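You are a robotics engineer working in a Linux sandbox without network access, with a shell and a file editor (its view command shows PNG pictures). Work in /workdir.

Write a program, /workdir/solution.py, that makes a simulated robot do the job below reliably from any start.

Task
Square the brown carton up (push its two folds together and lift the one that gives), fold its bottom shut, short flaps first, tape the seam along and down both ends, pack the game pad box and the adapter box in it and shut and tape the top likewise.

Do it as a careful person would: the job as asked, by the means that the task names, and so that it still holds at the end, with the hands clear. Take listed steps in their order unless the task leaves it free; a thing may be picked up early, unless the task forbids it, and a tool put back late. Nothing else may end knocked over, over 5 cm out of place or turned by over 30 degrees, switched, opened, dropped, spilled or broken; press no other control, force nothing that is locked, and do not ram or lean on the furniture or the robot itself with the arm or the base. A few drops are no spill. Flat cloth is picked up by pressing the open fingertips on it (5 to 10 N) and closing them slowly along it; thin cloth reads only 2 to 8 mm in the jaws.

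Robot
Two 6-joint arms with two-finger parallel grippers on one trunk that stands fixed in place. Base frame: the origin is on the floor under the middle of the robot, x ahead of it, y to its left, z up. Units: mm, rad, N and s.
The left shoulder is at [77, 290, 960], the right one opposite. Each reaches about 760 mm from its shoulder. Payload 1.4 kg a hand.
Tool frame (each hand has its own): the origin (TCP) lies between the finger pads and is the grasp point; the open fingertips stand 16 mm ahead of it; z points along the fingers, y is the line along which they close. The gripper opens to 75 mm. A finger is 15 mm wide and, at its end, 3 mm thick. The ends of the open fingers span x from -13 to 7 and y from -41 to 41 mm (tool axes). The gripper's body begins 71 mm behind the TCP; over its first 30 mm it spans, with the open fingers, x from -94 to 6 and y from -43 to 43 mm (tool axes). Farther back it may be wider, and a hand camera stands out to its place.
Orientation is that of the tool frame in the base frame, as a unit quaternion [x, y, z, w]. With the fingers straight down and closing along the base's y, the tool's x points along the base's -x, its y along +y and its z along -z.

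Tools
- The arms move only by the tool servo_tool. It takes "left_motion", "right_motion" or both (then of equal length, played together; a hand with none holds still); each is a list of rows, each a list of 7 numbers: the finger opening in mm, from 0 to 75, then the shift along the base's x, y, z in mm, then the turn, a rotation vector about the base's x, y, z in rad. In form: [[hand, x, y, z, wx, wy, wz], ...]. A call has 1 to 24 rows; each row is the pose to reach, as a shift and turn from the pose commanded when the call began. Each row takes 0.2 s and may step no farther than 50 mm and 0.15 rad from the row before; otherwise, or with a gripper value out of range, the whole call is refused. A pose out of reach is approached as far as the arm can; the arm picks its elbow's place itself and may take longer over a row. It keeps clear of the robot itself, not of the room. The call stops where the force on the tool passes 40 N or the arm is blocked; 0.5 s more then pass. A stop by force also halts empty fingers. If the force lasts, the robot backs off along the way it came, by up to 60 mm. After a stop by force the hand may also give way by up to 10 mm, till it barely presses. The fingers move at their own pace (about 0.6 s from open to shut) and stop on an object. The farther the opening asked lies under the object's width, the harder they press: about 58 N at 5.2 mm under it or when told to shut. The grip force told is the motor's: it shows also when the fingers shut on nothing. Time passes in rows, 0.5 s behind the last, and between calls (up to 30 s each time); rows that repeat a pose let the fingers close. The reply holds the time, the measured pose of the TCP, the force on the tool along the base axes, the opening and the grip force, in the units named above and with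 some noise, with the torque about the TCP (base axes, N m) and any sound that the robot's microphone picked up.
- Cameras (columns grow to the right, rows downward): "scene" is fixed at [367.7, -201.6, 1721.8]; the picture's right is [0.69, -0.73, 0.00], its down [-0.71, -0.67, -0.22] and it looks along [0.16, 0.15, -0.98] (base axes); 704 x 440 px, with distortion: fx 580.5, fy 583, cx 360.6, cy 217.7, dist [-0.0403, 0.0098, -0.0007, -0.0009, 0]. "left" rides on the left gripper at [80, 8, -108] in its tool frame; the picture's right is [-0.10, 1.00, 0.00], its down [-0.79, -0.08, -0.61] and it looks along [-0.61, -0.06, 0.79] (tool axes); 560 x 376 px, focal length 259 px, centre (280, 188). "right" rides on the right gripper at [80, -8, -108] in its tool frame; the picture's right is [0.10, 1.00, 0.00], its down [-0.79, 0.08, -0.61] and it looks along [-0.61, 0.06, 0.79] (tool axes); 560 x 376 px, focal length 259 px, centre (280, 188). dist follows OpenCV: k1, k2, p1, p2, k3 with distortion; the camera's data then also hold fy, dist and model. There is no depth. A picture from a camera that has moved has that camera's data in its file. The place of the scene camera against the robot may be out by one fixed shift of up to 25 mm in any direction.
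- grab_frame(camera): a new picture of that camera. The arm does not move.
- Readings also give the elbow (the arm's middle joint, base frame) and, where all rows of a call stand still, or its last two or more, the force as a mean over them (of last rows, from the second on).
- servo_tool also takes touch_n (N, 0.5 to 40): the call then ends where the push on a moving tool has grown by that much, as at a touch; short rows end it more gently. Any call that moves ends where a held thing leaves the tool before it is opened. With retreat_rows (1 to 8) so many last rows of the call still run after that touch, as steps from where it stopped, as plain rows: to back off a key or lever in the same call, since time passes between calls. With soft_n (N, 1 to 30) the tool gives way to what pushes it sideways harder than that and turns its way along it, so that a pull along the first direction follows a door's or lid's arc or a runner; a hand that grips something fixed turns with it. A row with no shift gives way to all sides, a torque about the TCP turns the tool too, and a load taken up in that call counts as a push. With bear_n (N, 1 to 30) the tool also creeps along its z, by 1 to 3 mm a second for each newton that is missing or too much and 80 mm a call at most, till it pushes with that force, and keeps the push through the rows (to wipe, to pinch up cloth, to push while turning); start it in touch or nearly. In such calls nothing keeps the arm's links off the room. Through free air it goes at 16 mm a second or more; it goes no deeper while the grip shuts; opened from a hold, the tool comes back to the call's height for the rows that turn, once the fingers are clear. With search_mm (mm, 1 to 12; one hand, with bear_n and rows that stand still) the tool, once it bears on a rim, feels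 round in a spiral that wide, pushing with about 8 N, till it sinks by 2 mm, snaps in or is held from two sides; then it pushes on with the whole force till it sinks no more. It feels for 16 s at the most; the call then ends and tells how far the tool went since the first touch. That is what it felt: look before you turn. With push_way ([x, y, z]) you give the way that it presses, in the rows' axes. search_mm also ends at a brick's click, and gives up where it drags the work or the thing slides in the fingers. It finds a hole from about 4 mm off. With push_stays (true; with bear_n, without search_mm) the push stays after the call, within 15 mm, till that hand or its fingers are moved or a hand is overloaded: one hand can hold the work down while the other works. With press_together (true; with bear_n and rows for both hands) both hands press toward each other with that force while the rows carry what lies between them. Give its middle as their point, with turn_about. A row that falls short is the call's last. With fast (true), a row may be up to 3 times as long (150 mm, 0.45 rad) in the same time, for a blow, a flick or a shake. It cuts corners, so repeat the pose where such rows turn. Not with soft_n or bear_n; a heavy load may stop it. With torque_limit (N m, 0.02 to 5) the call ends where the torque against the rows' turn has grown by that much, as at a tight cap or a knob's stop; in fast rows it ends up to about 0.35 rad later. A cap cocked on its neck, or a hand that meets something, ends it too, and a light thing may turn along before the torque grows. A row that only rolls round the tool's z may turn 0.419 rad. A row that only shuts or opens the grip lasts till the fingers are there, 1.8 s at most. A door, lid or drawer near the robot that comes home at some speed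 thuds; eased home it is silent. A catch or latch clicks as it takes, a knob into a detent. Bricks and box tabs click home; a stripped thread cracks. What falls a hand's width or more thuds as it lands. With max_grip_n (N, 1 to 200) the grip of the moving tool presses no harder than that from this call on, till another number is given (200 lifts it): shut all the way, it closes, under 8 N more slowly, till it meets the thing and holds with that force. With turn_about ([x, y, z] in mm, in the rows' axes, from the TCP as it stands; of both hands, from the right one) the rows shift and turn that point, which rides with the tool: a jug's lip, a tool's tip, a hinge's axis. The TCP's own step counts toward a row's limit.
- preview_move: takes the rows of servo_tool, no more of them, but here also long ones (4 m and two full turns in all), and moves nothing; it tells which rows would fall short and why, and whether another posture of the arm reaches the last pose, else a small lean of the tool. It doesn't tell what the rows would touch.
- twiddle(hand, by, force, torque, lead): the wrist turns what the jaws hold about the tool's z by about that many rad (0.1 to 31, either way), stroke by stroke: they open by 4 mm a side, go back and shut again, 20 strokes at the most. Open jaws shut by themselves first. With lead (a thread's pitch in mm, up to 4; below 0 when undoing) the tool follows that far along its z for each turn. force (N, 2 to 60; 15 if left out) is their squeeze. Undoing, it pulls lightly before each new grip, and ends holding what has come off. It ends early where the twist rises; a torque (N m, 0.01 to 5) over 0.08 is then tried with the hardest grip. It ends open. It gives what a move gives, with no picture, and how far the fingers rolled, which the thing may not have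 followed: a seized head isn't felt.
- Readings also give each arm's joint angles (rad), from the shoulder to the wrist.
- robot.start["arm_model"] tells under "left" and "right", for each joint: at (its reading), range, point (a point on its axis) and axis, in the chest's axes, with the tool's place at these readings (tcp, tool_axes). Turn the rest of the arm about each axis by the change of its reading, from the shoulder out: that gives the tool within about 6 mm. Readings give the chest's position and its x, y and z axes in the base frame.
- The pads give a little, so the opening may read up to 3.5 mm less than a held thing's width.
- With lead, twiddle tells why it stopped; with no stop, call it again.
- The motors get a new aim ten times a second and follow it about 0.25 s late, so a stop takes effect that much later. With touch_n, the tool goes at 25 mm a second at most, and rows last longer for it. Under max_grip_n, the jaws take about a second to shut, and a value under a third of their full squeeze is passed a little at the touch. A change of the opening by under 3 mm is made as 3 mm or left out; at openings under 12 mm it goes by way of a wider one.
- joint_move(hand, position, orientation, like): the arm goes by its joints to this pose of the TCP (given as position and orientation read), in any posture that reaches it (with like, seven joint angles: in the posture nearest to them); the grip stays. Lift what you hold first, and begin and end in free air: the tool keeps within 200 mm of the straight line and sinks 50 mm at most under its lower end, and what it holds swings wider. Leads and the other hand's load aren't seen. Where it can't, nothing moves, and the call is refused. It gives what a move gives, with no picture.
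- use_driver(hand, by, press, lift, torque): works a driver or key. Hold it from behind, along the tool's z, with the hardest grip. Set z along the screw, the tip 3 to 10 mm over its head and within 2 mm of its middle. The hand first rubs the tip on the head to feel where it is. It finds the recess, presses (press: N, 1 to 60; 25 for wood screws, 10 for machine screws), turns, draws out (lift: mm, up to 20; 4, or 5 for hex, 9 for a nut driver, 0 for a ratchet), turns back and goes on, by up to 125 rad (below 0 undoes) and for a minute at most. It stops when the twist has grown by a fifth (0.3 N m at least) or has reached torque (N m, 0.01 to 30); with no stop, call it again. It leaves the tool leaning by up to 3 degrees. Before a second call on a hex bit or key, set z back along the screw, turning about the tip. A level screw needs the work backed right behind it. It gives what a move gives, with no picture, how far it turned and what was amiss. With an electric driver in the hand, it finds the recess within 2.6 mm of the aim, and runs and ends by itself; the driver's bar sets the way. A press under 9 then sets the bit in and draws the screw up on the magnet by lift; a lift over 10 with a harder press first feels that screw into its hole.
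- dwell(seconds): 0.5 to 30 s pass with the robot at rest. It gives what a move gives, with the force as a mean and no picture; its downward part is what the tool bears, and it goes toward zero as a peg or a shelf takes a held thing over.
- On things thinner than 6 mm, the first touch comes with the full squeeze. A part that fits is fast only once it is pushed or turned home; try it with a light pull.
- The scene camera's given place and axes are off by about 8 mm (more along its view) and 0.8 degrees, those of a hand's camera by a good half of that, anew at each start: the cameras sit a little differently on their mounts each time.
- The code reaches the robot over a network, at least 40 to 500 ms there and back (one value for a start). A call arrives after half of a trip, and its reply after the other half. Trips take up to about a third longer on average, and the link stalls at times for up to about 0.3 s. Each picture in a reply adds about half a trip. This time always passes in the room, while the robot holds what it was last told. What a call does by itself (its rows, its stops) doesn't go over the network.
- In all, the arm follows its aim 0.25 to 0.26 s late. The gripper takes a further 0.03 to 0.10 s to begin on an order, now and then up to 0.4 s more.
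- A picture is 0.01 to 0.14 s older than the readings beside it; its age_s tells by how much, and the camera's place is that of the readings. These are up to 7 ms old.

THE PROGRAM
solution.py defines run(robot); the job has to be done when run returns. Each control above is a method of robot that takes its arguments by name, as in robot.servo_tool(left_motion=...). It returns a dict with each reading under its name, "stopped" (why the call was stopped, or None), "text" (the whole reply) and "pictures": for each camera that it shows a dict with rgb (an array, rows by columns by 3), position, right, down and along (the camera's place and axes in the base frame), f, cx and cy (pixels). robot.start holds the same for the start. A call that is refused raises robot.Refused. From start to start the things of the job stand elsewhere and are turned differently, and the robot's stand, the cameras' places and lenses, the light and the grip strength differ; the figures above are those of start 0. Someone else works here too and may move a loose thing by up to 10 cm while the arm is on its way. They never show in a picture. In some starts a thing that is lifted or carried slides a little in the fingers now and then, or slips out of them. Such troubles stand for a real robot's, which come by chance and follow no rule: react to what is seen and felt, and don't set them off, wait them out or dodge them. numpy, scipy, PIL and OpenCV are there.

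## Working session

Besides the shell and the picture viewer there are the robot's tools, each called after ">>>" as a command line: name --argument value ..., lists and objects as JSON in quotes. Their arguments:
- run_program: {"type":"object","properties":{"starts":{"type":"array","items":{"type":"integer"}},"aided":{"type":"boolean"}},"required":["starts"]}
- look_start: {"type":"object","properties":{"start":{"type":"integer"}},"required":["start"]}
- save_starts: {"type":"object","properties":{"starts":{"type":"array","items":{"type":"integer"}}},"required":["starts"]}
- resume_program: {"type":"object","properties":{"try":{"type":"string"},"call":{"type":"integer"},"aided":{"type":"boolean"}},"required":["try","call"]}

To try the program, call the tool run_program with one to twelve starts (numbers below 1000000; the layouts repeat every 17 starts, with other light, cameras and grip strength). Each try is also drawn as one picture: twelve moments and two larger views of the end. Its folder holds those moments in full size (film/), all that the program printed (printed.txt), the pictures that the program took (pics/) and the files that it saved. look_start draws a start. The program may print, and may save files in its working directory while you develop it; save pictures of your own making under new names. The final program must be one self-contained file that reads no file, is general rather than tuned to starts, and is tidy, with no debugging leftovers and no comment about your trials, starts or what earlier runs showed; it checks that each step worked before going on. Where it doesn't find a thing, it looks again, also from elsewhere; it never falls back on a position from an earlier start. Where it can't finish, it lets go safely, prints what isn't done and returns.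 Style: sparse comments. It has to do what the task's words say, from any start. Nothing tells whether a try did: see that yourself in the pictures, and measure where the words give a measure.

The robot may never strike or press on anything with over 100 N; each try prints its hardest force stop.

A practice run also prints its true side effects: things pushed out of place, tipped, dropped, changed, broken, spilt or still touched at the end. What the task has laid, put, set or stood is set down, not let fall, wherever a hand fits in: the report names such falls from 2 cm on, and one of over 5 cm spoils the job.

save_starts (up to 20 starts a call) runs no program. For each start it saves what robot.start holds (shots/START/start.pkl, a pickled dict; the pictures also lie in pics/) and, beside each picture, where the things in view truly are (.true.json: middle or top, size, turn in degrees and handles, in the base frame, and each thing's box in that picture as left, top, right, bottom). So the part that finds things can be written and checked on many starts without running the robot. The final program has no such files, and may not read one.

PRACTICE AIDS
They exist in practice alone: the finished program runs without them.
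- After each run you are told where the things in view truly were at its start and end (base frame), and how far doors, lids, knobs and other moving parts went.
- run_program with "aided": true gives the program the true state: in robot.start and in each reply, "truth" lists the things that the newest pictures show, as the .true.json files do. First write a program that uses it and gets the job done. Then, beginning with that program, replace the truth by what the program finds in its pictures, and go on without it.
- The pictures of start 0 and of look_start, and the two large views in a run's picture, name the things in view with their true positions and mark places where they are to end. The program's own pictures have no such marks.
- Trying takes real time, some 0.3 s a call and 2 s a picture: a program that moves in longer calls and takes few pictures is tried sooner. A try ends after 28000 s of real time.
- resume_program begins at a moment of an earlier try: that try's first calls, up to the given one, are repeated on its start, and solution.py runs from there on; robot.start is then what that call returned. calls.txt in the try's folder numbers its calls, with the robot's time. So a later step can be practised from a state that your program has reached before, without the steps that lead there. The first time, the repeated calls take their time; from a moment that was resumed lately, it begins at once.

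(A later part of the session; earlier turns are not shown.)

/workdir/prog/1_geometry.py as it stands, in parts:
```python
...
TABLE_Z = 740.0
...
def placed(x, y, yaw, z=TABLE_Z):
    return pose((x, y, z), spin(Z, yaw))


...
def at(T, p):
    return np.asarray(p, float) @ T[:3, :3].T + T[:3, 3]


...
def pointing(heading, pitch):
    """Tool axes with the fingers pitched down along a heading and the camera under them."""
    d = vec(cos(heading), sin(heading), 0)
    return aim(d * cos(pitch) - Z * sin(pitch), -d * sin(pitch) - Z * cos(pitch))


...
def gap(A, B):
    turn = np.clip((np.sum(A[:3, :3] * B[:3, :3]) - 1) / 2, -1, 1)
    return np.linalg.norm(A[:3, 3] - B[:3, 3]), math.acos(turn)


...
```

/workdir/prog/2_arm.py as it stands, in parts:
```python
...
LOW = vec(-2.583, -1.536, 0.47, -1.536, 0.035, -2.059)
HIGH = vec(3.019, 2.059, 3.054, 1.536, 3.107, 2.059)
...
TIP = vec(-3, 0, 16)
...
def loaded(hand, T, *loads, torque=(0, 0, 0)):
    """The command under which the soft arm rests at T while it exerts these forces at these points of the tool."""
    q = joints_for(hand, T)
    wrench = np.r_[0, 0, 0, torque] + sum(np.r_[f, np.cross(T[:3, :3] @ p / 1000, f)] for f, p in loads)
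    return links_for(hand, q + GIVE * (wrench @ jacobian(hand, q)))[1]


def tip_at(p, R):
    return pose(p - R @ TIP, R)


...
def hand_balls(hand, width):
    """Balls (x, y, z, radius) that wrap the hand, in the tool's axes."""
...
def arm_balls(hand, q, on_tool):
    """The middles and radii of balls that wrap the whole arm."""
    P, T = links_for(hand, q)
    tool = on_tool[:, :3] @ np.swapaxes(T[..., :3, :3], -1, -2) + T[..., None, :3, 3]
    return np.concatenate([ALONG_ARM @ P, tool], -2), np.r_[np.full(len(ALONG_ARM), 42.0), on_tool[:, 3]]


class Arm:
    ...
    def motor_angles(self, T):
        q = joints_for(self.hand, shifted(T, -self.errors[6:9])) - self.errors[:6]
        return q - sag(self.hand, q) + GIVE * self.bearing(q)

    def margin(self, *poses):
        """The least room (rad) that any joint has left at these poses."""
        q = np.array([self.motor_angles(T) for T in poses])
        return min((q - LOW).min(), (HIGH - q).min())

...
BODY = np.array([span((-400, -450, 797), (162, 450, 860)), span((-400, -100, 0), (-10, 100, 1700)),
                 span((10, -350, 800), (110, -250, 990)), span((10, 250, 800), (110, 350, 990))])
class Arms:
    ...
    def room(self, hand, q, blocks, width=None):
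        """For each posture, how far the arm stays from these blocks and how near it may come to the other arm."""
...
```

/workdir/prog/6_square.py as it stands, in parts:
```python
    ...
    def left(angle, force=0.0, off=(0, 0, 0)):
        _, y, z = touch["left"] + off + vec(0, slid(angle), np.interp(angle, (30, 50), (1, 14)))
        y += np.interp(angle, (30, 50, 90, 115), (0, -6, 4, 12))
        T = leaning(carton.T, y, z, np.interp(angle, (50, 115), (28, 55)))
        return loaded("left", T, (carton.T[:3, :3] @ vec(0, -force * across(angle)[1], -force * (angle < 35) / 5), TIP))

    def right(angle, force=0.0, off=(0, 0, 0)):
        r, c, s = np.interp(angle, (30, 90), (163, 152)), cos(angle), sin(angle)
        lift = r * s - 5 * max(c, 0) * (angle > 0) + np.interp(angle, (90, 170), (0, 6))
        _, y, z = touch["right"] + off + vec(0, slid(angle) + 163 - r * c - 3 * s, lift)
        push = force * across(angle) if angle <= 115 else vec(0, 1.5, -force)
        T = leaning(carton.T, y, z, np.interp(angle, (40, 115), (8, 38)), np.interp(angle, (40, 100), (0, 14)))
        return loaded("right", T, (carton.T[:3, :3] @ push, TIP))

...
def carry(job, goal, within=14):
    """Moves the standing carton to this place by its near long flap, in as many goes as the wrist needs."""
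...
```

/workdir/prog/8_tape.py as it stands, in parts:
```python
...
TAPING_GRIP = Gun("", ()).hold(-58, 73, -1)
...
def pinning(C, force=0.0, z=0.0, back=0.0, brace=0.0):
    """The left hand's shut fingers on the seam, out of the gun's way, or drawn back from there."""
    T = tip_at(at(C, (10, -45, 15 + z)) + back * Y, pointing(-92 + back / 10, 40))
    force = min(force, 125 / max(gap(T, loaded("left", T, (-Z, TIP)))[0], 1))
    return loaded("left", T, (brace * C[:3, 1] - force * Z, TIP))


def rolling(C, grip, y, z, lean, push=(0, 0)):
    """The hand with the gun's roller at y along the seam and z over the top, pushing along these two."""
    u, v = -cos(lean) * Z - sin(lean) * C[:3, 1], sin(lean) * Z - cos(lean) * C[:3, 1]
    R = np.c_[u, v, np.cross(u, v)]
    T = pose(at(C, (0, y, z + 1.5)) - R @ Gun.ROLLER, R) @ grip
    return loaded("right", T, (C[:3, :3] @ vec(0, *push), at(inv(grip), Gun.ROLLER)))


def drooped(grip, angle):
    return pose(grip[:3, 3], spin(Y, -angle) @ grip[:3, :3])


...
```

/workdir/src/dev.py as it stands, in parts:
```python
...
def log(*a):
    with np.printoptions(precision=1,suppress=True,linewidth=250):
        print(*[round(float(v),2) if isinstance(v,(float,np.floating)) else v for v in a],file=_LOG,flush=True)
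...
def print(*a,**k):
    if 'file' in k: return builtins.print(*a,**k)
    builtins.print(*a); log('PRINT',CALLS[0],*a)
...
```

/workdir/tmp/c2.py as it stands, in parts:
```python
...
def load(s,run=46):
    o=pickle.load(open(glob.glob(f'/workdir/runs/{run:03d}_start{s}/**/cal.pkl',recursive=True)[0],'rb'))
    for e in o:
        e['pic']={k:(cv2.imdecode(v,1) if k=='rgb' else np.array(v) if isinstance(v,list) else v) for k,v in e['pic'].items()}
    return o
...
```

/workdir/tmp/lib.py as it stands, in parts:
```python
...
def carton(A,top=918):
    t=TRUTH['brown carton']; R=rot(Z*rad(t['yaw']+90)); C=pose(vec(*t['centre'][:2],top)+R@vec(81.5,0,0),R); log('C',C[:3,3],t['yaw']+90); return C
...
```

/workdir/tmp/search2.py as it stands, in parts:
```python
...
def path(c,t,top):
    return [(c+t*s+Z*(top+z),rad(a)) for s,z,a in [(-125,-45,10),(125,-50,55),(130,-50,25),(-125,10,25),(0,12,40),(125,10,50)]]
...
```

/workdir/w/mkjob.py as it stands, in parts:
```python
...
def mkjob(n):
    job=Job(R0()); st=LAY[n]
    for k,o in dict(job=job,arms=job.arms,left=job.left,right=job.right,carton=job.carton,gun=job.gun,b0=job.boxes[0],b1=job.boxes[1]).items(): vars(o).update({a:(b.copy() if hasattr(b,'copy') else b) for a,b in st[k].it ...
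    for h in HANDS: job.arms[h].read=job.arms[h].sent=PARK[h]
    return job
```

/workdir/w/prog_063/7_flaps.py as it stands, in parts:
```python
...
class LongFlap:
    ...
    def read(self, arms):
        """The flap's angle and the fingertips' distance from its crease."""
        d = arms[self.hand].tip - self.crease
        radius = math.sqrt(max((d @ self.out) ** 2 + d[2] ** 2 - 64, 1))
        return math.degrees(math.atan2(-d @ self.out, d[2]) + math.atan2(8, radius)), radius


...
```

```bash
cd /workdir && cat prog/9_pack.py prog/a_run.py; cat src/dev.py; cat D F L
```

```text
# ---------------------------------------------------------------- turning over and packing

DIAGONAL = math.degrees(math.atan2(83, 113))


def on_edge(hand, B, pitch, off=0.0, force=0.0):
    """Open fingertips on both sides of an upright edge of the carton, whose walls have their middle at B."""
    s = SIDE[hand]
    corner, out = vec(83 * s, 113 * s, -21), unit((s, s, 0))
    d = spin(Z, 16 * s) @ -out
    y = np.cross(Z, d)
    y *= np.sign(y @ vec(s, -s, 0))
    T = B @ tip_at(corner - 34 * y * (1, -1, 0) + off * out, pointing(math.degrees(math.atan2(d[1], d[0])), pitch))
    return loaded(hand, T, (-force * B[:3, :3] @ unit(corner * (1, 1, 0)) + Z * force / 12, TIP))


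def packing_place(job):
    return work_place(job, 380, -5 - DIAGONAL, 80)


def turn_over(job):
    """Holds the carton between two opposite edges and rolls it over about the line through them."""
    arms, carton = job.arms, job.carton
    goal = packing_place(job)

    def holding(x, y, z, heading, roll, left, right, off=0.0, force=0.0):
        B = pose((x, y, z), spin(Z, heading) @ spin(Y, roll) @ spin(Z, DIAGONAL)) @ pose(21 * Z)
        return {"left": on_edge("left", B, left, off, force), "right": on_edge("right", B, right, off, force)}

    def move(steps, **options):
        poses = [holding(*step) for step in steps]
        arms.go(**{h: [pair[h] for pair in poses] for h in HANDS}, **options)

    def standing(up=0.0):
        return vec(*carton.place[:2], TABLE_Z + carton.height - 68 + up, carton.place[2] - DIAGONAL, 0, 35, 38)

    job.find(carton, *HANDS)
    if carton.stance == UPRIGHT:
        return
    job.approach(carton, lambda: holding(*standing(60), 60), {h: 68 for h in HANDS})
    start = standing()
    move([(*start, 35), (*start, 6)], step=10, rest=1)
    job.confirm(carton, "scene")
    move([(*start, 0, 1), (*start, 0, 6)], step=2, rest=2)
    stops = [start] + [vec(*goal[:2], *stop) for stop in (
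        (900, 10, 0, 30, 32), (925, 10, 30, 22, 20), (932, 10, 60, 0, 0), (930, 5, 90, -20, -22), (915, 0, 120, -25, -25),
        (890, -4, 150, -30, -30), (835, -5, 180, -42, -42), (792, -5, 180, -48, -48))]
    stops[1][:2] = (start[:2] + goal[:2]) / 2
    upright = {"stance": UPRIGHT, "place": goal, "shape": vec(carton.shape[0], 0, 0, 0, 0), "taped": False}
    for a, b in zip(stops, stops[1:]):
        carton.maybe = [upright, {}] if a[4] < 100 else [upright]
        move([(*(a + t * (b - a)), 0, 6) for t in np.linspace(0, 1, 7)[1:]], step=10, turn=0.07, rest=1)
        log('  roll', b[4], *(np.r_[at(inv(holding(*b)[h]), arms[h].tip) - TIP, np.linalg.norm(arms[h].exerted())] for h in HANDS))
        require(b is stops[-1] or arms.miss(**holding(*b)) < 26, "the carton has slipped from between the hands")
    end = stops[-1]
    move([(*end, 0, 1), (*end, 10), (*(end + vec(0, 0, 50, 0, 0, 0, 0)), 45)], step=5)
    vars(carton).update(upright)
    job.travel(**PARK)
    job.find(carton, *HANDS)


def over_mouth(carton):
    return carton.mouth @ pose((0, 0, 128), spin(Y, -20) @ aim(-Z, -Y))


def lies_inside(job, box):
    """Looks into the carton for the box's colour."""
    job.travel(left=over_mouth(job.carton))
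    floor = np.stack(np.meshgrid(np.arange(-75, 76, 5), np.arange(-105, 106, 5), -55), -1)[:, :, 0]
    share = max((job.look(camera).kinds(at(job.carton.mouth, floor)) == box.colour).mean() for camera in ("left", "scene"))
    log('  inside', box.name, share)
    return share > 0.015


def put_in(job, box, lane):
    """Sets a box down in this lane of the carton, toward its left end."""
    arms, carton, plan = job.arms, job.carton, []

    def inside(x, y, z, lean):
        """The hand with the box's underside z over the carton's floor."""
        R = spin(Y, -lean) @ spin(Z, math.copysign(90, -box.grip[0, 0])) @ box.grip[:3, :3]
        return carton.mouth @ pose((x, y, 3 - carton.height + box.size[2] + z), R)

    def above():
        job.fetch(box)
        plan[:] = job.easiest(enumerate(box.grips()), lambda k, grip: {"left": [shifted(box.T @ grip, z * Z) for z in (0, 70)]},
                              box, width=75, cost=lambda k, grip: k / 60)
        return {"left": shifted(box.T @ plan[1], 70 * Z)}

    job.find(box, "left")
    job.approach(box, above, {"left": 75}, ("scene", "left"))
    job.lift("left", box, plan[1], 70)
    raised = (leaned("left", shifted(arms.left.aim, 135 * Z), lean) for lean in range(10, 60, 5))
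    arms.go(left=next(T for T in raised if arms.left.margin(T) > 0.05), step=25)
    lean = 8 if lane > 0 else 2
    job.approach(carton, lambda: {"left": inside(-30, 0, 205, 22)}, {})
    try:
        arms.go(step=10, rest=1, left=[inside(0, 0, 195, 20), inside(0, -8, 112, 10), inside(0.8 * lane, -10, 62, lean + 1),
                                       inside(lane, 4, 38, lean)])
        arms.go(left=inside(lane, 4, -3, lean), step=5, rest=2)
        log('  down', at(inv(inside(lane, 4, 0, lean)), arms.left.tip) - TIP, arms.left.width)
        require(arms.miss(left=inside(lane, 4, 0, lean)) < 15, f"the {box.name} does not get down to the carton's floor")
        arms.fingers(left=box.width + 12, options={"max_grip_n": 200})
        arms.left.carry()
    finally:
        arms.go(step=12, left=[inside(lane, 4, 45, lean), inside(lane / 2, 0, 75, lean + 2), inside(0, 0, 112, 10),
                               inside(0, 0, 200 if arms.left.held else 178, 20)])


def pack(job, box, lane):
    carry(job, packing_place(job), 26)
    if box.on_table and not (box.maybe and lies_inside(job, box)):
        put_in(job, box, lane)
    box.on_table = not lies_inside(job, box)
    if box.on_table:
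        box.fell(*job.carton.place[:2])
    job.travel(left=PARK["left"])
    require(not box.on_table, f"the {box.name} is not in the carton")


def pack_game_pad(job):
    pack(job, job.boxes[0], 42)


def pack_adapter(job):
    pack(job, job.boxes[1], -28)


def put_gun_back(job):
    gun = job.gun
    if gun.home is not None:
        inward = np.r_[unit((SHOULDER["right"] - gun.home)[:2]), 0]
        short = next((d for d in range(0, 200, 15) if job.reaches(gun, gun.home + d * inward)), 0)
        move_gun(job, gun.home + short * inward, 20)
        if gun.moved(gun.home) > 40:
            job.haul(gun, gun.home)
    job.travel(**PARK)


# ---------------------------------------------------------------- the whole job

STEPS = (("find the things", Job.survey),
         ("square the carton up", square_up),
         ("stand it bottom up", stand_up),
         ("fold the bottom's short flaps", fold_bottom_short_flaps),
         ("shut and tape the bottom", seal),
         ("turn the carton over", turn_over),
         ("pack the game pad box", pack_game_pad),
         ("pack the adapter box", pack_adapter),
         ("fold the top's short flaps", fold_top_short_flaps),
         ("shut and tape the top", seal),
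         ("put the tape gun back", put_gun_back))


def withdraw(job):
    """Frees the hands after a mishap, sets down what they still hold and parks them."""
    arms, troubles = job.arms, suppress(Failed, job.robot.Refused)
    for arm in (job.left, job.right):
        if arm.held and arm.width < 12:
            arm.held.fell(*(arm.now @ inv(arm.held.grip))[:2, 3])
            arm.carry()
        if not arm.held and arm.grip == 0 and arm.width > 1.2:
            with troubles:
                arms.fingers(**{arm.hand: min(arm.width + 30, 75)})
    with troubles:
        arms.go(step=10, **{h: arms[h].now for h in HANDS})
    for h in HANDS:
        if arms.miss(**{h: PARK[h]}) > 30:
            with troubles:
                T = arms[h].now if arms[h].held else backed(arms[h].now, 45)
                arms.go(step=10, **{h: [T, shifted(leaned(h, T, 5), 45 * Z)]})
    for h in HANDS:
        if arms[h].held:
            with troubles:
                job.set_aside(h, gun_rest(job) if arms[h].held is job.gun else arms[h].held.place)
    with troubles:
        job.travel({h: 75 for h in HANDS if not arms[h].held}, **PARK)
        for h in HANDS:
            arms.recentre(h)


def attempt(job, what, step, times=5):
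    for _ in range(times):
        try:
            require(not (job.left.held or job.right.held), "a hand is not free")
            step(job)
            return True
        except Exception as trouble:
            print(f"Trying to {what}: {trouble}.")
            withdraw(job)
    return False


def run(robot):
    job = Job(robot)
    for k, (what, step) in enumerate(STEPS):
        if not attempt(job, what, step):
            left = [what for what, _ in STEPS[k:-1]]
            if not attempt(job, *STEPS[-1], times=1):
                left.append(STEPS[-1][0])
            if left:
                print("Not done: " + "; ".join(left) + ".")
                return
    print("The carton is packed and taped.")


# ---- development only
import sys, builtins, os, json, pickle, glob, time, traceback
from copy import deepcopy
FAULT=[None]; OPEN=[]
_LOG=open('log.txt','a')
def log(*a):
    with np.printoptions(precision=1,suppress=True,linewidth=250):
        print(*[round(float(v),2) if isinstance(v,(float,np.floating)) else v for v in a],file=_LOG,flush=True)
TRUTH={}; SHOTS=[0]; CLOCK=[0]; CALLS=[0]; REC=[]
class Counted:
    def __init__(s,r): s.r=r; s.start=r.start; s.Refused=r.Refused
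    def __getattr__(s,n):
        f=getattr(s.r,n)
        def g(**k):
            CALLS[0]+=1
            if OPEN and n=='servo_tool':
                h,w=OPEN.pop()
                for row in k[h+'_motion'][-3:]: row[0]=w
            try: return f(**k)
            except s.Refused as e: log('   REFUSED',CALLS[0],str(e)[:200]); raise
        return g
def truth_line(truth):
    seen={t['name']:t for t in truth}
    sh=lambda n:n.replace('brown carton ','').replace(' flap','').replace('bottom','B').replace('top','T').replace(' ','').replace('front','f').replace('back','b').replace('left','l').replace('right','r').replace('wall','W')
    s=' '.join(sh(n)+'=%g'%t['now'] for n,t in sorted(seen.items()) if 'now' in t and abs(t['now'])>1.5 and not (n.endswith('back wall') and any(k.endswith(('left wall','right wall')) for k in seen)))
    t=seen.get('brown carton')
    return s+(f" {[round(v) for v in t['centre']]} y{t['yaw']} t{t.get('tilt')}" if t else '')
_take=Arms.take
def _dev_take(self,reply):
    extra=[l.replace('approached as far as the arm can','')[:160] for l in reply.get('text','').split('\n') if l and not l.startswith(('stops so far','time','left_','right_','chest','left joints','right joints','stopped: None','truth','taken'))]
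    if extra and reply is not self.robot.start: log('   TEXT',CALLS[0],reply.get('time'),extra)
    self.reply=reply; CLOCK[0]=reply.get('time',CLOCK[0])
    if reply.get('truth'): TRUTH.update({t['name']:dict(t,time=CLOCK[0]) for t in reply['truth']})
    return _take(self,reply)
Arms.take=_dev_take
_play=Arms.play
def _dev_play(self,tracks,*a,**k):
    for h,t in tracks.items():
        m=self[h].margin(*t)
        if m<-0.02: log('   REACH',CALLS[0]+1,h,m)
    if FAULT[0]: FAULT[0](self,[f.name for f in traceback.extract_stack()],tracks)
    try: return _play(self,tracks,*a,**k)
    finally: REC.append(dict(call=CALLS[0],time=CLOCK[0],**{h:dict(now=self[h].now,aim=self[h].aim,w=self[h].width,F=self[h].exerted()) for h in HANDS}))
Arms.play=_dev_play
_look=Job.look
def _dev_look(self,camera):
    v=_look(self,camera); r=self.arms.reply; p=r['pictures'][camera]
    v.number=SHOTS[0]; SHOTS[0]+=1
    S=dict(cam=camera,time=CLOCK[0],call=CALLS[0],pic={k:(cv2.imencode('.jpg',x[:,:,::-1],[cv2.IMWRITE_JPEG_QUALITY,97,cv2.IMWRITE_JPEG_SAMPLING_FACTOR,cv2.IMWRITE_JPEG_SAMPLING_FACTOR_444])[1] if k=='rgb' else x) for k,x in p.items()},truth=r.get('truth'),T=v.T,posture=getattr(v,'posture',None),mount=getattr(v,'mount',None),now={h:self.arms[h].now for h in HANDS},w={h:self.arms[h].width for h in HANDS},state=freeze(self))
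    pickle.dump(S,open('shot%03d.pkl'%v.number,'wb'))
    if self.edge and camera=='scene' and r.get('truth'): log('  #%d'%v.number,truth_line(r['truth']))
    return v
Job.look=_dev_look
def _parts(job): return dict(job=job,arms=job.arms,left=job.left,right=job.right,carton=job.carton,gun=job.gun,b0=job.boxes[0],b1=job.boxes[1])
def freeze(job):
    ok=lambda v:v is None or isinstance(v,(np.ndarray,int,float,str,bool,np.floating,np.integer,np.bool_,np.random.Generator,set)) or (isinstance(v,(list,tuple)) and all(map(ok,v)))
    return deepcopy({n:{k:v for k,v in vars(o).items() if ok(v)} for n,o in _parts(job).items()})
def thaw(job,state):
    for n,o in _parts(job).items(): vars(o).update(state[n])
    if state['job'].get('gun_home') is not None: job.gun.home=state['job']['gun_home']
def checkpoint(job,name):
    log('== %s call %d t %.0f'%(name,CALLS[0],CLOCK[0])); 
    pickle.dump(dict(name=name,calls=CALLS[0],time=CLOCK[0],state=freeze(job),truth=TRUTH),open('ckpt_%s.pkl'%name,'wb'))
def restore(job):
    """On a resumed try: the name of the step to go on with."""
    if job.robot.start['time']<1: return None
    best=None
    for f in sorted(glob.glob('/workdir/runs/*/ckpt_*.pkl')):
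        c=pickle.load(open(f,'rb')); d=abs(c['time']-job.robot.start['time'])+sum(np.abs(c['state'][h]['read'][:3,3]-job.arms[h].read[:3,3]).sum() for h in HANDS if h+'_position' in job.robot.start)
        if best is None or d<=best[0]: best=d,c,f
    d,c,f=best; log('resumed',f[14:],d); thaw(job,c['state']); CALLS[0]=c['calls']; CLOCK[0]=c['time']; TRUTH.update(c['truth'])
    return c['name']
def print(*a,**k):
    if 'file' in k: return builtins.print(*a,**k)
    builtins.print(*a); log('PRINT',CALLS[0],*a)
_withdraw=withdraw
def withdraw(job):
    FAULT[0]=None
    log('FAILED call',CALLS[0],' < '.join('%s:%s'%(f.name,f.line[:40]) for f in traceback.extract_tb(sys.exc_info()[2])[::-1] if f.name not in ('require','_dev_play','attempt','g'))[:400])
    for c in ('scene','left','right'): job.look(c)
    _withdraw(job); log('  withdrawn',CALLS[0],[job.arms.miss(**{h:PARK[h]}) for h in HANDS]>[30,30])
def dev_run(robot,steps,last=None):
    job=Job(Counted(robot)); first=restore(job); names=[n for n,_ in steps]
    first=RENAME.get(first,first); luck=np.random.default_rng(int(abs(robot.start['left_position'][0]*1000)))
    try:
        for name,step in steps[names.index(first) if first else 0:]:
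            job.arms.wait(0.5) if name!=first and name!=names[0] else None
            checkpoint(job,name)
            FAULT[0]=FAULTS[name](job,luck) if name in FAULTS else None
            if not attempt(job,name,step): log('GAVE UP',name); return
            if name==last: break
        job.arms.wait(0.5); checkpoint(job,names[names.index(name)+1] if name!=names[-1] else 'end')
    except Exception:
        log('FAILED CRASH',CALLS[0],''.join(traceback.format_exc().splitlines(True)[-9:]))
    finally: pickle.dump(REC,open('rec.pkl','wb'))

def drop(hand,places,rows):
    """Opens the fingers once, some rows into the moves made under these functions."""
    def make(job,luck):
        left=[int(luck.integers(*rows))]
        def fn(arms,stack,tracks):
            if hand not in tracks or not any(all(p in stack for p in ps.split('+')) for ps in places): return
            if not (arms[hand].grip==0 and arms[hand].width>1.2): return
            t=tracks[hand]; left[0]-=len(t)
            if left[0]>0: return
            FAULT[0]=None; t=t[:max(len(t)+left[0],0)+3]
            if len(t)>8: _play(arms,{hand:t[:-8]})
            OPEN.append((hand,min(arms[hand].width+14,75))); _play(arms,{hand:t[-8:]})
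            log('INJECT',CALLS[0],stack[-6:-1],t[max(len(t)-3,0)][:3,3])
            _play(arms,{hand:t[-1:]*5}); raise Failed('injected drop')
        return fn
    return make
#!/bin/bash
# D RUN [START]: drops, where the thing landed, and what followed
cd /workdir; ./p <<EE
import re
for d in sorted(glob.glob('runs/%03d_*$2'%$1)):
    L=open(d+'/log.txt').read().splitlines(); S=[pickle.load(open(f,'rb')) for f in sorted(glob.glob(d+'/shot*.pkl'))]
    st=S[-1]['state']; print('##',d[14:],'edge',st['job']['edge'],[l for l in L if l.startswith('== ')][-1]); step=''; last=''
    for l in L:
        if l.startswith('== '): step=l.split()[1]
        if l.startswith('INJECT') or ('left the tool' in l and 'TEXT' in l):
            c=int(l.split()[1]); name={'pad':'game pad box','adapter':'adapter box'}.get(step,'red tape gun')
            t=next((t for s in S if s['call']>c for t in s['truth'] or [] if t['name']==name),None)
            print('  ',step,'DROP' if l[0]=='I' else 'SLIP',c,re.sub(r"[' ]",'',l[l.find('['):l.find(']')+1])[:60] if l[0]=='I' else '',re.sub(r'\.\d*','',l[l.rfind('['):]) if l[0]=='I' else '','->',t and ([int(x) for x in t['centre']],int(t['yaw']),t.get('tilt')))
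        elif l.startswith('FAILED'):
            m=' < '.join(re.findall(r'(\w+):',l)[:6])
            if 'drop' not in last and 'left the tool' not in last and last!=prev: print('      ',l.split()[2],last[:60],'|',m)
        elif l.startswith('PRINT'): prev=last; last=l.split(': ',1)[-1]
        elif l.strip().startswith(('haul','flip')): print('      ',re.sub(r' +',' ',l.strip())[:130])
EE
#!/bin/bash
# F RUN [START]: where each start ended, with the lines before a failure
for d in /workdir/runs/$(printf %03d $1)_*${2}; do echo "## $(basename $d) $(grep '^== ' $d/log.txt | tail -1)"; grep -B${B:-4} -A9 FAILED $d/log.txt | grep -v -E "^    [~^ ]+$|^  File|^$|try: return _play|^    raise " | sed 's/[~^]\{4,\}//g' | cut -c1-${W:-190}; done
#!/bin/bash
# L RUN START FROMSTEP [extra exclude]
cd /workdir; W=${W:-165} ./lg $1 "$2" "calibrated|locate.*True|easiest|^    [~^ ]|fold (left|right)|width|^  File|^    [a-z_]+[ .(]|^$|TEXT.*heard${4:+|$4}" | sed -n "/== $3 /,\$p" | head -${N:-60}
```

```bash
cd /workdir && ls runs | tail -14 && grep -n -E "REFUSED|TEXT.*(meet|stopped)|FAILED|PRINT|^== |REACH|carry|@sight|^@|easiest" runs/064_117/log.txt | cut -c1-200 | sed -n 1,90p
```

```text
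063_start108
063_start109
064_start110
064_start111
064_start112
064_start113
064_start114
064_start115
064_start116
064_start117
064_start118
064_start119
064_start120
064_start121grep: runs/064_117/log.txt: No such file or directory
```

```bash
cd /workdir && grep -E "REFUSED|TEXT.*(meet|stopped)|FAILED|PRINT|^== |REACH|carry|@sight|^@|easiest" runs/064_start117/log.txt | cut -c1-200 | sed -n 1,75p
```

```text
== survey call 0 t 0
== square call 50 t 80
== stand call 71 t 141
   easiest (np.float64(405.0), -200, 38, 20) 0.0
== short call 84 t 168
   easiest (1, -1, 0) 0.0
carry [ 400.6 -195.5   37.9] [400. -80.  -7.] [1, -1, 0]
== seal call 106 t 226
   easiest (435, -505, 55) 0.0
   easiest (1, 0) 0.0
   easiest (445, -75) 0.0
   easiest (0.8, -1, 0) 0.0
carry [389.8 -85.9  -5.3] [445. -75.  60.] [0.8, -1, 0]
   easiest (1, 1, 0) 0.0
carry [425.4 -76.6  46.6] [445. -75.  60.] [1, 1, 0]
@-95,40 [  0.6 -96.   41.6] [ 0.1 -0.1 -0.2] 0 
@sight [ 0.9 -3.1  5.4] [131  43]
@-143,-46 [  -1.1 -143.4  -47.8] [-0.1  0.   0.3] 0 
@-125,-46 [  -2.4 -133.8  -41.9] [ 0.8  7.3 -1.2] 1 
@-125,-12 [  -2.3 -120.1  -15.5] [0.2 6.2 0.2] 2 
@-119,16 [   3.8 -114.4   18.5] [-0.2 -0.   0.1] 2 
@-104,14 [  -1.6 -100.3   11.3] [-0.1 -0.2 -2.1] 2 
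@-68,16 [ -4.5 -75.9  17.2] [-0.   0.8 -8.6] 4 
@95,16 [-8.7 84.1 17.3] [ 0.   0.4 -8.7] 8 
   TEXT 212 448.5 ['right hand out of reach, : row 12 (row 12: the arm would meet the other arm; short by 3.0 mm and 0.017 rad)', 'heard: rip']
@60,70 [ 0.7 58.2 74.1] [ 0.3 -0.6 -0.7] 9 
PRINT 214 Trying to seal: a hand has fallen short of its goal.
FAILED call 214 play:require(not short, "a hand has fallen sh < go:self.play({h: t + t[-1:] * rest for h, t < roll:self.arms.go(right=[self.roller(*where)  < down_left_end:self.roll((113 + lead, 15, 4
   easiest (435, -505, 55) 0.0
   easiest (435, -505, 55) 0.0
@-95,40 [ -1.7 -94.6  40.4] [ 0.3 -0.3 -0.3] 10 SNAP
@sight [ 1.3 -0.4  5.4] [126  51]
@-143,-46 [   0.5 -143.3  -45.9] [-0.1 -0.2  0. ] 10 SNAP
@-125,-46 [  -4.2 -132.9  -44.4] [ 0.7  7.3 -0.9] 1 
@-125,-12 [  -3.7 -116.8  -17.1] [0.3 5.9 0.2] 2 
@-119,16 [   2.9 -113.    16.3] [-0.3 -0.1  0.4] 2 
@-104,14 [ -3.3 -99.3  10.9] [ 0.2 -0.4 -2.3] 2 
@-68,16 [ -4.4 -76.4  16.7] [-0.2  0.9 -8.3] 4 
@95,16 [-8.  84.7 17.4] [-0.1  0.5 -8.6] 9 
   REACH 275 left -0.1
   TEXT 277 605.8 ['right hand out of reach, : row 12 (row 12: the arm would meet the other arm; short by 7.0 mm and 0.035 rad)', 'heard: rip']
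@60,70 [-4.2 60.6 72.4] [ 1.3 -1.4 -1.5] 10 
PRINT 279 Trying to seal: a hand has fallen short of its goal.
FAILED call 279 play:require(not short, "a hand has fallen sh < go:self.play({h: t + t[-1:] * rest for h, t < roll:self.arms.go(right=[self.roller(*where)  < down_left_end:self.roll((113 + lead, 15, 4
   easiest (435, -505, 55) 0.0
   easiest (435, -505, 55) 0.0
@-95,40 [ -0.1 -94.4  37.8] [-0.4 -0.1  0.5] 11 SNAP
@sight [ 2.5 -1.2  5.6] [127  51]
@-95,40 [  1.5 -93.5  42.3] [-0.3 -0.3 -0.4] 11 SNAP
@sight [ 0.2 -1.9  5.9] [123  50]
@-143,-46 [  -0.1 -142.5  -48.4] [-0.3 -0.   0.6] 11 SNAP
@-125,-46 [  -2.7 -132.3  -43.3] [ 0.4  7.3 -1. ] 1 
@-125,-12 [  -3.2 -120.   -20.4] [-0.5  6.4  1.3] 2 
@-119,16 [   4.6 -114.    15.8] [-0.8  0.2  0.8] 2 
@-104,14 [   0.8 -100.9   12.2] [-0.5 -0.  -1.8] 2 
@-68,16 [ -1.2 -78.8  18.1] [-0.9  1.3 -7.8] 4 
@95,16 [-4.8 85.7 18.4] [-0.9  0.9 -8.1] 9 
   REACH 341 left -0.15
@60,70 [ 1.6 59.6 72.4] [-0.1  0.  -0.3] 9 
PRINT 341 Trying to seal: the left hand does not reach that far.
FAILED call 341 play:require(self[h].margin(*track) > -0.12,  < go:self.play({h: t + t[-1:] * rest for h, t < along_seam:self.arms.go(left=[pinning(C, 0, 30, 70) < tape_seam:taping.along_seam() < seal
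   easiest (435, -505, 55) 0.0
   easiest (435, -505, 55) 0.0
@-95,40 [  3.4 -95.3  41.6] [-0.2 -0.   0.2] 10 SNAP
@sight [-0.2  0.2  5.4] [128  48]
@-143,-46 [   0.4 -142.4  -47.2] [-0.1 -0.1  0.3] 10 SNAP
@-125,-46 [  -1.3 -133.5  -45. ] [ 0.   7.6 -0.2] 1 
@-125,-12 [  -3.2 -120.2  -17.5] [-0.   6.3  0.6] 2 
@-119,16 [   6.1 -113.3   18.7] [-0.5  0.   0.3] 2 
@-104,14 [  0.4 -98.6  11.1] [-0.1 -0.2 -2. ] 3 
@-68,16 [ -2.7 -75.2  17.1] [-0.2  1.  -8.2] 4 
@95,16 [-6.8 87.3 17.4] [ 0.2  0.2 -8.9] 8 
   REACH 403 left -0.17
@60,70 [ 2.8 61.5 72.5] [-0.1 -0.  -0.2] 8 
PRINT 403 Trying to seal: the left hand does not reach that far.
```

```bash
cd /workdir && cat w/mkjob.py && cat p && ./p <<'E' | grep -v locate
import re
for d in sorted(glob.glob('runs/064_*')):
    L=open(d+'/log.txt').read().splitlines()
    S=[pickle.load(open(f,'rb')) for f in sorted(glob.glob(d+'/shot*.pkl'))]
    for s in S:
        st=s['state']
        if s['cam']=='left' and s['w']['right']>15 and s['w']['right']<30 and st['right']['weight']>0:
            print(d[-3:],s['call'],st['carton']['stance'],np.round(st['carton']['place']),st['job']['edge'])
E
```

```text
LAY=pickle.load(open('/workdir/w/layouts.pkl','rb'))
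class R0:
    start={h+k:v for h in HANDS for k,v in (('_position',PARK[h][:3,3]),('_orientation',Rotation.from_matrix(PARK[h][:3,:3]).as_quat()),('_grip_width',75))}
def mkjob(n):
    job=Job(R0()); st=LAY[n]
    for k,o in dict(job=job,arms=job.arms,left=job.left,right=job.right,carton=job.carton,gun=job.gun,b0=job.boxes[0],b1=job.boxes[1]).items(): vars(o).update({a:(b.copy() if hasattr(b,'copy') else b) for a,b in st[k].items()})
    for h in HANDS: job.arms[h].read=job.arms[h].sent=PARK[h]
    return job
#!/bin/bash
# run stdin as python with devlib loaded
cd /workdir; (echo "from devlib import *"; cat) > w/_s.py; PYTHONPATH=/workdir:$PYTHONPATH python3 w/_s.py
110 225 1 [420. -92.  59.] 244.0
110 434 2 [419. -84.  59.] 244.0
110 436 2 [419. -84.  59.] 244.0
111 212 1 [430. -98.  60.] 248.0
111 214 1 [430. -98.  60.] 248.0
111 428 2 [429. -80.  60.] 248.0
111 430 2 [429. -80.  60.] 248.0
113 305 1 [439. -98.  60.] 244.0
113 502 2 [437. -77.  59.] 244.0
113 504 2 [437. -77.  59.] 244.0
114 219 1 [430. -94.  58.] 208.0
114 221 1 [430. -94.  58.] 208.0
114 437 2 [428. -85.  59.] 208.0
115 235 1 [454. -79.  59.] 252.0
115 237 1 [454. -79.  59.] 252.0
115 438 2 [454. -81.  59.] 252.0
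115 440 2 [454. -81.  59.] 252.0
116 195 1 [441. -71.  59.] 252.0
116 397 2 [446. -73.  59.] 252.0
116 399 2 [446. -73.  59.] 252.0
117 199 1 [445. -82.  57.] 248.0
117 216 1 [445. -82.  57.] 248.0
117 264 1 [450. -87.  57.] 248.0
117 281 1 [450. -87.  57.] 248.0
117 328 1 [451. -88.  57.] 248.0
117 330 1 [451. -88.  57.] 248.0
117 343 1 [451. -88.  57.] 248.0
117 392 1 [452. -90.  57.] 248.0
117 405 1 [452. -90.  57.] 248.0
117 457 1 [452. -91.  57.] 248.0
117 459 1 [452. -91.  57.] 248.0
117 472 1 [452. -91.  57.] 248.0
118 201 1 [440. -85.  58.] 236.0
118 400 2 [435. -81.  60.] 236.0
119 220 1 [432. -89.  58.] 308.0
119 431 2 [429. -79.  60.] 308.0
120 238 1 [438. -89.  58.] 300.0
120 240 1 [438. -89.  58.] 300.0
120 499 2 [437. -79.  59.] 300.0
120 501 2 [437. -79.  59.] 300.0
```

```bash
cd /workdir && cat > w/clr.py <<'E'
exec(open('w/mkjob.py').read())
def clearance(job,TL,TR):
    l,r=job.left,job.right
    a,ra=arm_balls('left',np.clip(l.motor_angles(TL),LOW+.01,HIGH-.01),hand_balls('left',0)); b,rb=arm_balls('right',np.clip(r.motor_angles(TR),LOW+.01,HIGH-.01),hand_balls('right',23))
    d=np.linalg.norm(a[:,None]-b,axis=-1)-ra[:,None]-rb
    i,j=np.unravel_index(d.argmin(),d.shape)
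    return d.min(),i,j
def seq(lead): return [(113+lead,15,44,(0,-7)),(120+lead,11,52,(0,-4)),(123+lead,2,57,(-1,-2)),(124,-10,60,(-1.5,-1)),(124,-11,60,(-6,-1)),(124,-50,60,(-6,-1))]
E
./p <<'E' | grep -v locate
exec(open('w/clr.py').read())
for d in sorted(glob.glob('runs/064_*')):
    S=[pickle.load(open(f,'rb')) for f in sorted(glob.glob(d+'/shot*.pkl'))]
    seen=set()
    for s in S[::-1]:
        st=s['state']
        if s['cam']=='left' and 15<s['w']['right']<30 and st['right']['weight']>0 and (st['carton']['stance'] not in seen or '117' in d and s['call']<270):
            seen.add(st['carton']['stance'])
            job=mkjob(0)
            for k,o in dict(job=job,left=job.left,right=job.right,carton=job.carton,gun=job.gun).items(): vars(o).update(st[k])
            C=job.carton.mouth; TL=pinning(C,16)
            out=[[clearance(job,TL,rolling(C,job.gun.grip,*w)) for w in seq(lead)] for lead in (5,25)]
            print(d[-3:],job.carton.stance,np.round(job.carton.place),[[int(c[0]) for c in o] for o in out],min(out[0])[1:],'margin %.2f %.2f'%(job.left.margin(TL),job.left.margin(pinning(C,0,30,70),pinning(C,0,10))),np.round(np.degrees(job.left.errors[:6])),np.round(job.left.errors[6:9]),np.round(job.right.errors[6:9]))
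E
```

```text
110 2 [419. -84.  59.] [[69, 73, 86, 97, 101, 128], [74, 81, 94, 97, 101, 128]] (np.int64(10), np.int64(21)) margin 0.96 0.86 [-1. -1.  1.  6. -1.  2.] [18. -1. -7.] [-12.   3.  -3.]
110 1 [420. -92.  59.] [[50, 50, 57, 66, 74, 99], [52, 54, 61, 66, 74, 99]] (np.int64(8), np.int64(21)) margin 0.72 0.60 [-1. -1.  1.  6. -1.  2.] [18. -1. -7.] [-12.   3.  -3.]
111 2 [429. -80.  60.] [[76, 77, 88, 99, 105, 131], [79, 83, 92, 99, 105, 131]] (np.int64(9), np.int64(21)) margin 0.80 0.69 [-0. -2.  1.  0.  0.  4.] [-1. -1. -6.] [-7.  3. -7.]
111 1 [430. -98.  60.] [[61, 60, 65, 69, 80, 98], [63, 63, 67, 69, 80, 98]] (np.int64(7), np.int64(21)) margin 0.47 0.33 [-0. -2.  1.  0.  0.  4.] [-1. -1. -6.] [-7.  3. -7.]
113 2 [437. -77.  59.] [[69, 71, 83, 94, 101, 127], [73, 77, 86, 94, 101, 127]] (np.int64(9), np.int64(21)) margin 0.82 0.72 [-0. -2.  1.  3. -1. -0.] [ 9. -3. -6.] [-1.  6. -2.]
113 1 [439. -98.  60.] [[61, 61, 64, 68, 78, 95], [63, 64, 67, 68, 78, 95]] (np.int64(7), np.int64(21)) margin 0.47 0.34 [-0. -2.  1.  3. -1. -0.] [ 9. -3. -6.] [-1.  6. -2.]
114 2 [428. -85.  59.] [[87, 86, 96, 107, 113, 140], [91, 92, 103, 107, 113, 140]] (np.int64(8), np.int64(21)) margin 0.83 0.74 [-0. -2.  2. -1.  2.  1.] [ 4. -8. -3.] [-6.  4. -5.]
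114 1 [430. -94.  58.] [[65, 61, 65, 72, 83, 104], [66, 63, 69, 72, 83, 104]] (np.int64(7), np.int64(21)) margin 0.56 0.43 [-0. -2.  2. -1.  2.  1.] [ 4. -8. -3.] [-6.  4. -5.]
115 2 [454. -81.  59.] [[67, 65, 73, 82, 95, 119], [68, 65, 71, 82, 95, 119]] (np.int64(6), np.int64(21)) margin 0.54 0.43 [-0. -2.  1. -2. -1. -1.] [-7. -2. -5.] [11.  6. -6.]
115 1 [454. -79.  59.] [[60, 59, 59, 60, 74, 82], [61, 60, 61, 60, 74, 82]] (np.int64(5), np.int64(22)) margin 0.23 0.03 [-0. -2.  1. -2. -1. -1.] [-7. -2. -5.] [11.  6. -6.]
116 2 [446. -73.  59.] [[74, 69, 75, 84, 104, 118], [74, 66, 72, 84, 104, 118]] (np.int64(5), np.int64(21)) margin 0.54 0.42 [-0. -2.  1. -4.  1.  0.] [-20.  -5.  -7.] [15.  6. -3.]
116 1 [441. -71.  59.] [[65, 62, 63, 64, 77, 89], [65, 64, 63, 64, 77, 89]] (np.int64(5), np.int64(22)) margin 0.30 0.11 [-0. -2.  1. -4.  1.  0.] [-20.  -5.  -7.] [15.  6. -3.]
117 1 [452. -91.  57.] [[52, 50, 49, 48, 60, 65], [52, 51, 50, 48, 60, 65]] (np.int64(5), np.int64(22)) margin 0.05 -0.19 [-1. -2.  0. -3. -3. -2.] [-13.  -0.  -2.] [ 5. -1. -2.]
117 1 [450. -87.  57.] [[47, 44, 44, 44, 57, 65], [47, 45, 45, 44, 57, 65]] (np.int64(5), np.int64(22)) margin 0.15 -0.10 [-1. -2.  0. -3. -3. -2.] [-13.  -0.  -2.] [ 5. -1. -2.]
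117 1 [445. -82.  57.] [[46, 43, 43, 46, 58, 70], [46, 43, 45, 46, 58, 70]] (np.int64(6), np.int64(22)) margin 0.26 0.08 [-1. -2.  0. -3. -3. -2.] [-13.  -0.  -2.] [ 5. -1. -2.]
117 1 [445. -82.  57.] [[46, 43, 43, 46, 58, 70], [46, 43, 45, 46, 58, 70]] (np.int64(6), np.int64(22)) margin 0.26 0.08 [-1. -2.  0. -3. -3. -2.] [-13.  -0.  -2.] [ 5. -1. -2.]
118 2 [435. -81.  60.] [[72, 73, 84, 95, 103, 129], [76, 76, 82, 95, 103, 129]] (np.int64(8), np.int64(21)) margin 0.77 0.67 [ 0. -1.  1.  2.  1. -3.] [-2. -5. -0.] [ 2.  4. -7.]
118 1 [440. -85.  58.] [[51, 47, 51, 54, 65, 82], [50, 47, 51, 54, 65, 82]] (np.int64(6), np.int64(22)) margin 0.46 0.33 [ 0. -1.  1.  2.  1. -3.] [-2. -5. -0.] [ 2.  4. -7.]
119 2 [429. -79.  60.] [[79, 80, 91, 103, 108, 134], [82, 86, 99, 103, 108, 134]] (np.int64(9), np.int64(21)) margin 0.86 0.77 [-1. -2.  1. -0. -1. -4.] [ 8.  0. -2.] [-8.  4. -1.]
119 1 [432. -89.  58.] [[53, 50, 55, 62, 72, 96], [52, 51, 58, 62, 72, 96]] (np.int64(8), np.int64(21)) margin 0.57 0.45 [-1. -2.  1. -0. -1. -4.] [ 8.  0. -2.] [-8.  4. -1.]
120 2 [437. -79.  59.] [[70, 71, 82, 93, 100, 121], [72, 76, 84, 93, 100, 121]] (np.int64(9), np.int64(21)) margin 0.78 0.69 [-0. -2.  1.  1.  2.  0.] [ 6. -1. -4.] [ 3.  4. -2.]
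120 1 [438. -89.  58.] [[53, 51, 55, 60, 72, 90], [53, 52, 56, 60, 72, 90]] (np.int64(7), np.int64(21)) margin 0.50 0.37 [-0. -2.  1.  1.  2.  0.] [ 6. -1. -4.] [ 3.  4. -2.]
```

```bash
cd /workdir && cat >> w/clr.py <<'E'
def states(runs=('062','063','064')):
    out=[]
    for r in runs:
      for d in sorted(glob.glob('runs/%s_*'%r)):
        f=d+'/ckpt_seal.pkl'
        if os.path.exists(f): out.append((d[5:],pickle.load(open(f,'rb'))['state']))
    return out
def jobof(st):
    job=mkjob(0)
    for k,o in dict(job=job,left=job.left,right=job.right,carton=job.carton,gun=job.gun,b0=job.boxes[0],b1=job.boxes[1]).items(): vars(o).update(st[k])
    job.gun.grip=drooped(TAPING_GRIP,3); job.right.carry(job.gun); return job
def pin2(C,force=0.,z=0.,back=0.,x=10,y=-45,heading=-92,pitch=40):
    T = tip_at(at(C, (x, y, 15 + z)) + back * Y, pointing(heading + back / 10, pitch))
    force = min(force, 125 / max(gap(T, loaded("left", T, (-Z, TIP)))[0], 1))
    return loaded("left", T, (- force * Z, TIP))
def score(job,place,**k):
    C=placed(*place,TABLE_Z+178); g=job.gun.grip
    TL=pin2(C,16,**k)
    c=min(clearance(job,TL,rolling(C,g,*w))[0] for w in seq(8)[:5])
    lm=job.left.margin(TL,pin2(C,0,30,70,**k),pin2(C,0,10,**k))
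    far=[rolling(C,g,*w) for w in seq(8)[2:]]
    body=job.arms.room('right',np.array([job.right.motor_angles(T) for T in far]),BODY,23)[:,2].min()
    rm=job.right.margin(*far); rs=job.right.margin(rolling(C,g,-143,-46,15),rolling(C,g,-190,65,20))
    return c,lm*100,body,rm*100,rs*100
E
./p <<'E' | grep -v locate
exec(open('w/clr.py').read())
import os
ST=states(); print(len(ST))
J=[jobof(st) for n,st in ST]
def show(name,place,**k):
    s=np.array([score(j,place,**k) for j in J]); print('%-28s'%name,place,'mean',np.round(s.mean(0)),'min',np.round(s.min(0)))
p=(435,-88,59)
show('base',p)
for q in ((425,-88,59),(445,-88,59),(435,-78,59),(435,-98,59),(435,-88,55),(435,-88,63),(435,-88,67)): show('',q)
for k in (dict(heading=-100),dict(heading=-84),dict(pitch=34),dict(pitch=46),dict(y=-25),dict(y=-65),dict(x=25)): show(str(k),p,**k)
E
```

```text
28
base                         (435, -88, 59) mean [57. 35. 10. 53. 52.] min [45.  7. -6. 47. 44.]
                             (425, -88, 59) mean [61. 45.  0. 50. 58.] min [ 49.  23. -16.  44.  51.]
                             (445, -88, 59) mean [54. 23. 19. 55. 45.] min [ 41. -18.   4.  51.  36.]
                             (435, -78, 59) mean [54. 41. 10. 54. 52.] min [43. 16. -6. 47. 44.]
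                             (435, -98, 59) mean [61. 29. 10. 51. 52.] min [47. -5. -6. 47. 44.]
                             (435, -88, 55) mean [38. 35. 15. 49. 62.] min [26.  6.  0. 43. 55.]
                             (435, -88, 63) mean [77. 36.  6. 46. 40.] min [ 64.   8. -10.  44.  31.]
                             (435, -88, 67) mean [96. 37.  4. 37. 26.] min [ 83.  10. -13.  35.  12.]
{'heading': -100}            (435, -88, 59) mean [63. -7. 10. 53. 52.] min [ 45. -51.  -6.  47.  44.]
{'heading': -84}             (435, -88, 59) mean [54. 57. 10. 53. 52.] min [43. 39. -6. 47. 44.]
{'pitch': 34}                (435, -88, 59) mean [65. 56. 10. 53. 52.] min [53. 37. -6. 47. 44.]
{'pitch': 46}                (435, -88, 59) mean [51.  3. 10. 53. 52.] min [ 35. -39.  -6.  47.  44.]
{'y': -25}                   (435, -88, 59) mean [59. 56. 10. 53. 52.] min [48. 37. -6. 47. 44.]
{'y': -65}                   (435, -88, 59) mean [59.  1. 10. 53. 52.] min [ 42. -42.  -6.  47.  44.]
{'x': 25}                    (435, -88, 59) mean [65. 34. 10. 53. 52.] min [53.  4. -6. 47. 44.]
```

```bash
cd /workdir && grep -E "recentre|out of reach" runs/064_start117/log.txt | cut -c1-160 | head -12; grep -h -E "out of reach" runs/06[0-4]_*/log.txt | cut -c1-220 | sed 's/TEXT [0-9]* [0-9.]*//' | head -20; grep -B3 -A3 "FAILED" runs/064_start120/log.txt | cut -c1-220 | head -40
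```

```text
   TEXT 212 448.5 ['right hand out of reach, : row 12 (row 12: the arm would meet the other arm; short by 3.0 mm and 0.017 rad)', 'heard: rip']
   recentre left [-0.  -0.9  0. ] [ 1.1 -0.   1.1]
   recentre right [ 2.6 -1.9 -0.1] [ 1.  -0.7  2.2]
   TEXT 277 605.8 ['right hand out of reach, : row 12 (row 12: the arm would meet the other arm; short by 7.0 mm and 0.035 rad)', 'heard: rip']
   recentre left [-0.4  0.5  0.2] [0.8 0.5 1.3]
   recentre right [ 4.3 -5.3  0.1] [0.3 0.1 1. ]
   recentre left [0.7 0.8 0.7] [ 0.5 -0.2  0.3]
   recentre right [ 0.  -1.8 -1.8] [ 0.8 -0.4  0.4]
   recentre left [ 0.3 -1.4 -0.2] [ 1.3 -0.5  1.1]
   recentre right [1.7 1.3 1.4] [ 1.  -0.7  1.2]
   recentre left [-0.6  1.5  0.4] [ 0.8 -0.3  0.7]
   recentre right [-0.7  0.2  0. ] [ 0.1 -0.2  1.2]
    ['right hand out of reach, : row 23 (row 23: the arm would meet the other arm; short by 26.0 mm and 0.035 rad)']
PRINT 249 Trying to seal: the move was stopped (out of reach).
    ['right hand out of reach, : row 1 (row 1: the arm would meet the other arm; short by 8.0 mm and 0.0 rad)']
    ["right hand out of reach, : row 14 (row 14: the arm would meet the robot's body; short by 4.0 mm and 0.017 rad)"]
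PRINT 290 Trying to seal: the move was stopped (out of reach).
    ["right hand out of reach, : row 13 (row 13: the arm would meet the robot's body; short by 13.0 mm and 0.07 rad)"]
PRINT 303 Trying to seal: the move was stopped (out of reach).
    ["right hand out of reach, : row 14 (row 14: the arm would meet the robot's body; short by 10.0 mm and 0.052 rad)"]
PRINT 316 Trying to seal: the move was stopped (out of reach).
    ["right hand out of reach, : row 13 (row 13: the arm would meet the robot's body; short by 6.0 mm and 0.035 rad)"]
PRINT 329 Trying to seal: the move was stopped (out of reach).
    ['right hand out of reach, : row 10 (row 10: the arm would meet the other arm; short by 5.0 mm and 0.017 rad)']
PRINT 233 Trying to seal: the move was stopped (out of reach).
    ['right hand out of reach, : row 1 (row 1: the arm would meet the other arm; short by 10.0 mm and 0.035 rad)']
    ["left hand out of reach, : row 6 (row 6: the arm would meet the robot's body; short by 6.0 mm and 0.017 rad)", 'the left forearm leant on something, up to 12 N']
    ['right hand out of reach, : row 12 (row 12: the arm would meet the other arm; short by 3.0 mm and 0.017 rad)', 'heard: rip']
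    ['right hand out of reach, : row 12 (row 12: the arm would meet the other arm; short by 7.0 mm and 0.035 rad)', 'heard: rip']
  #126 bB=90 bT=90.3 fB=90 fT=52.6 lB=89.7 lT=90 lW=87.6 rB=89.7 rT=92.2 rW=87.6 [476, -13, 792] y-31.0 t90
   locate carton ['scene'] [437.3 -78.9  58.9  92.2  90.   85.9  52.6  84.5] shown 0.39 bare 0.0 unsure [0.7 0.6 0.5] 101
PRINT 452 Trying to seal2: the carton does not stay in its place.
FAILED call 452 approach:raise Failed(f"the {thing.name} does not < hold_shut:job.approach(carton, lambda: {"left": st < fold_near_flap:hold_shut(job) < seal:fold_near_flap(job)
  #127 bB=90 bT=90.3 fB=90 fT=52.6 lB=89.7 lT=90 lW=87.6 rB=89.7 rT=92.2 rW=87.6 [476, -13, 792] y-31.0 t90
   recentre left [ 0.4 -0.5  1.3] [ 1.   0.6 -0.1]
   recentre right [-0.5  0.6  0.9] [ 1.1 -0.3  1.5]
```

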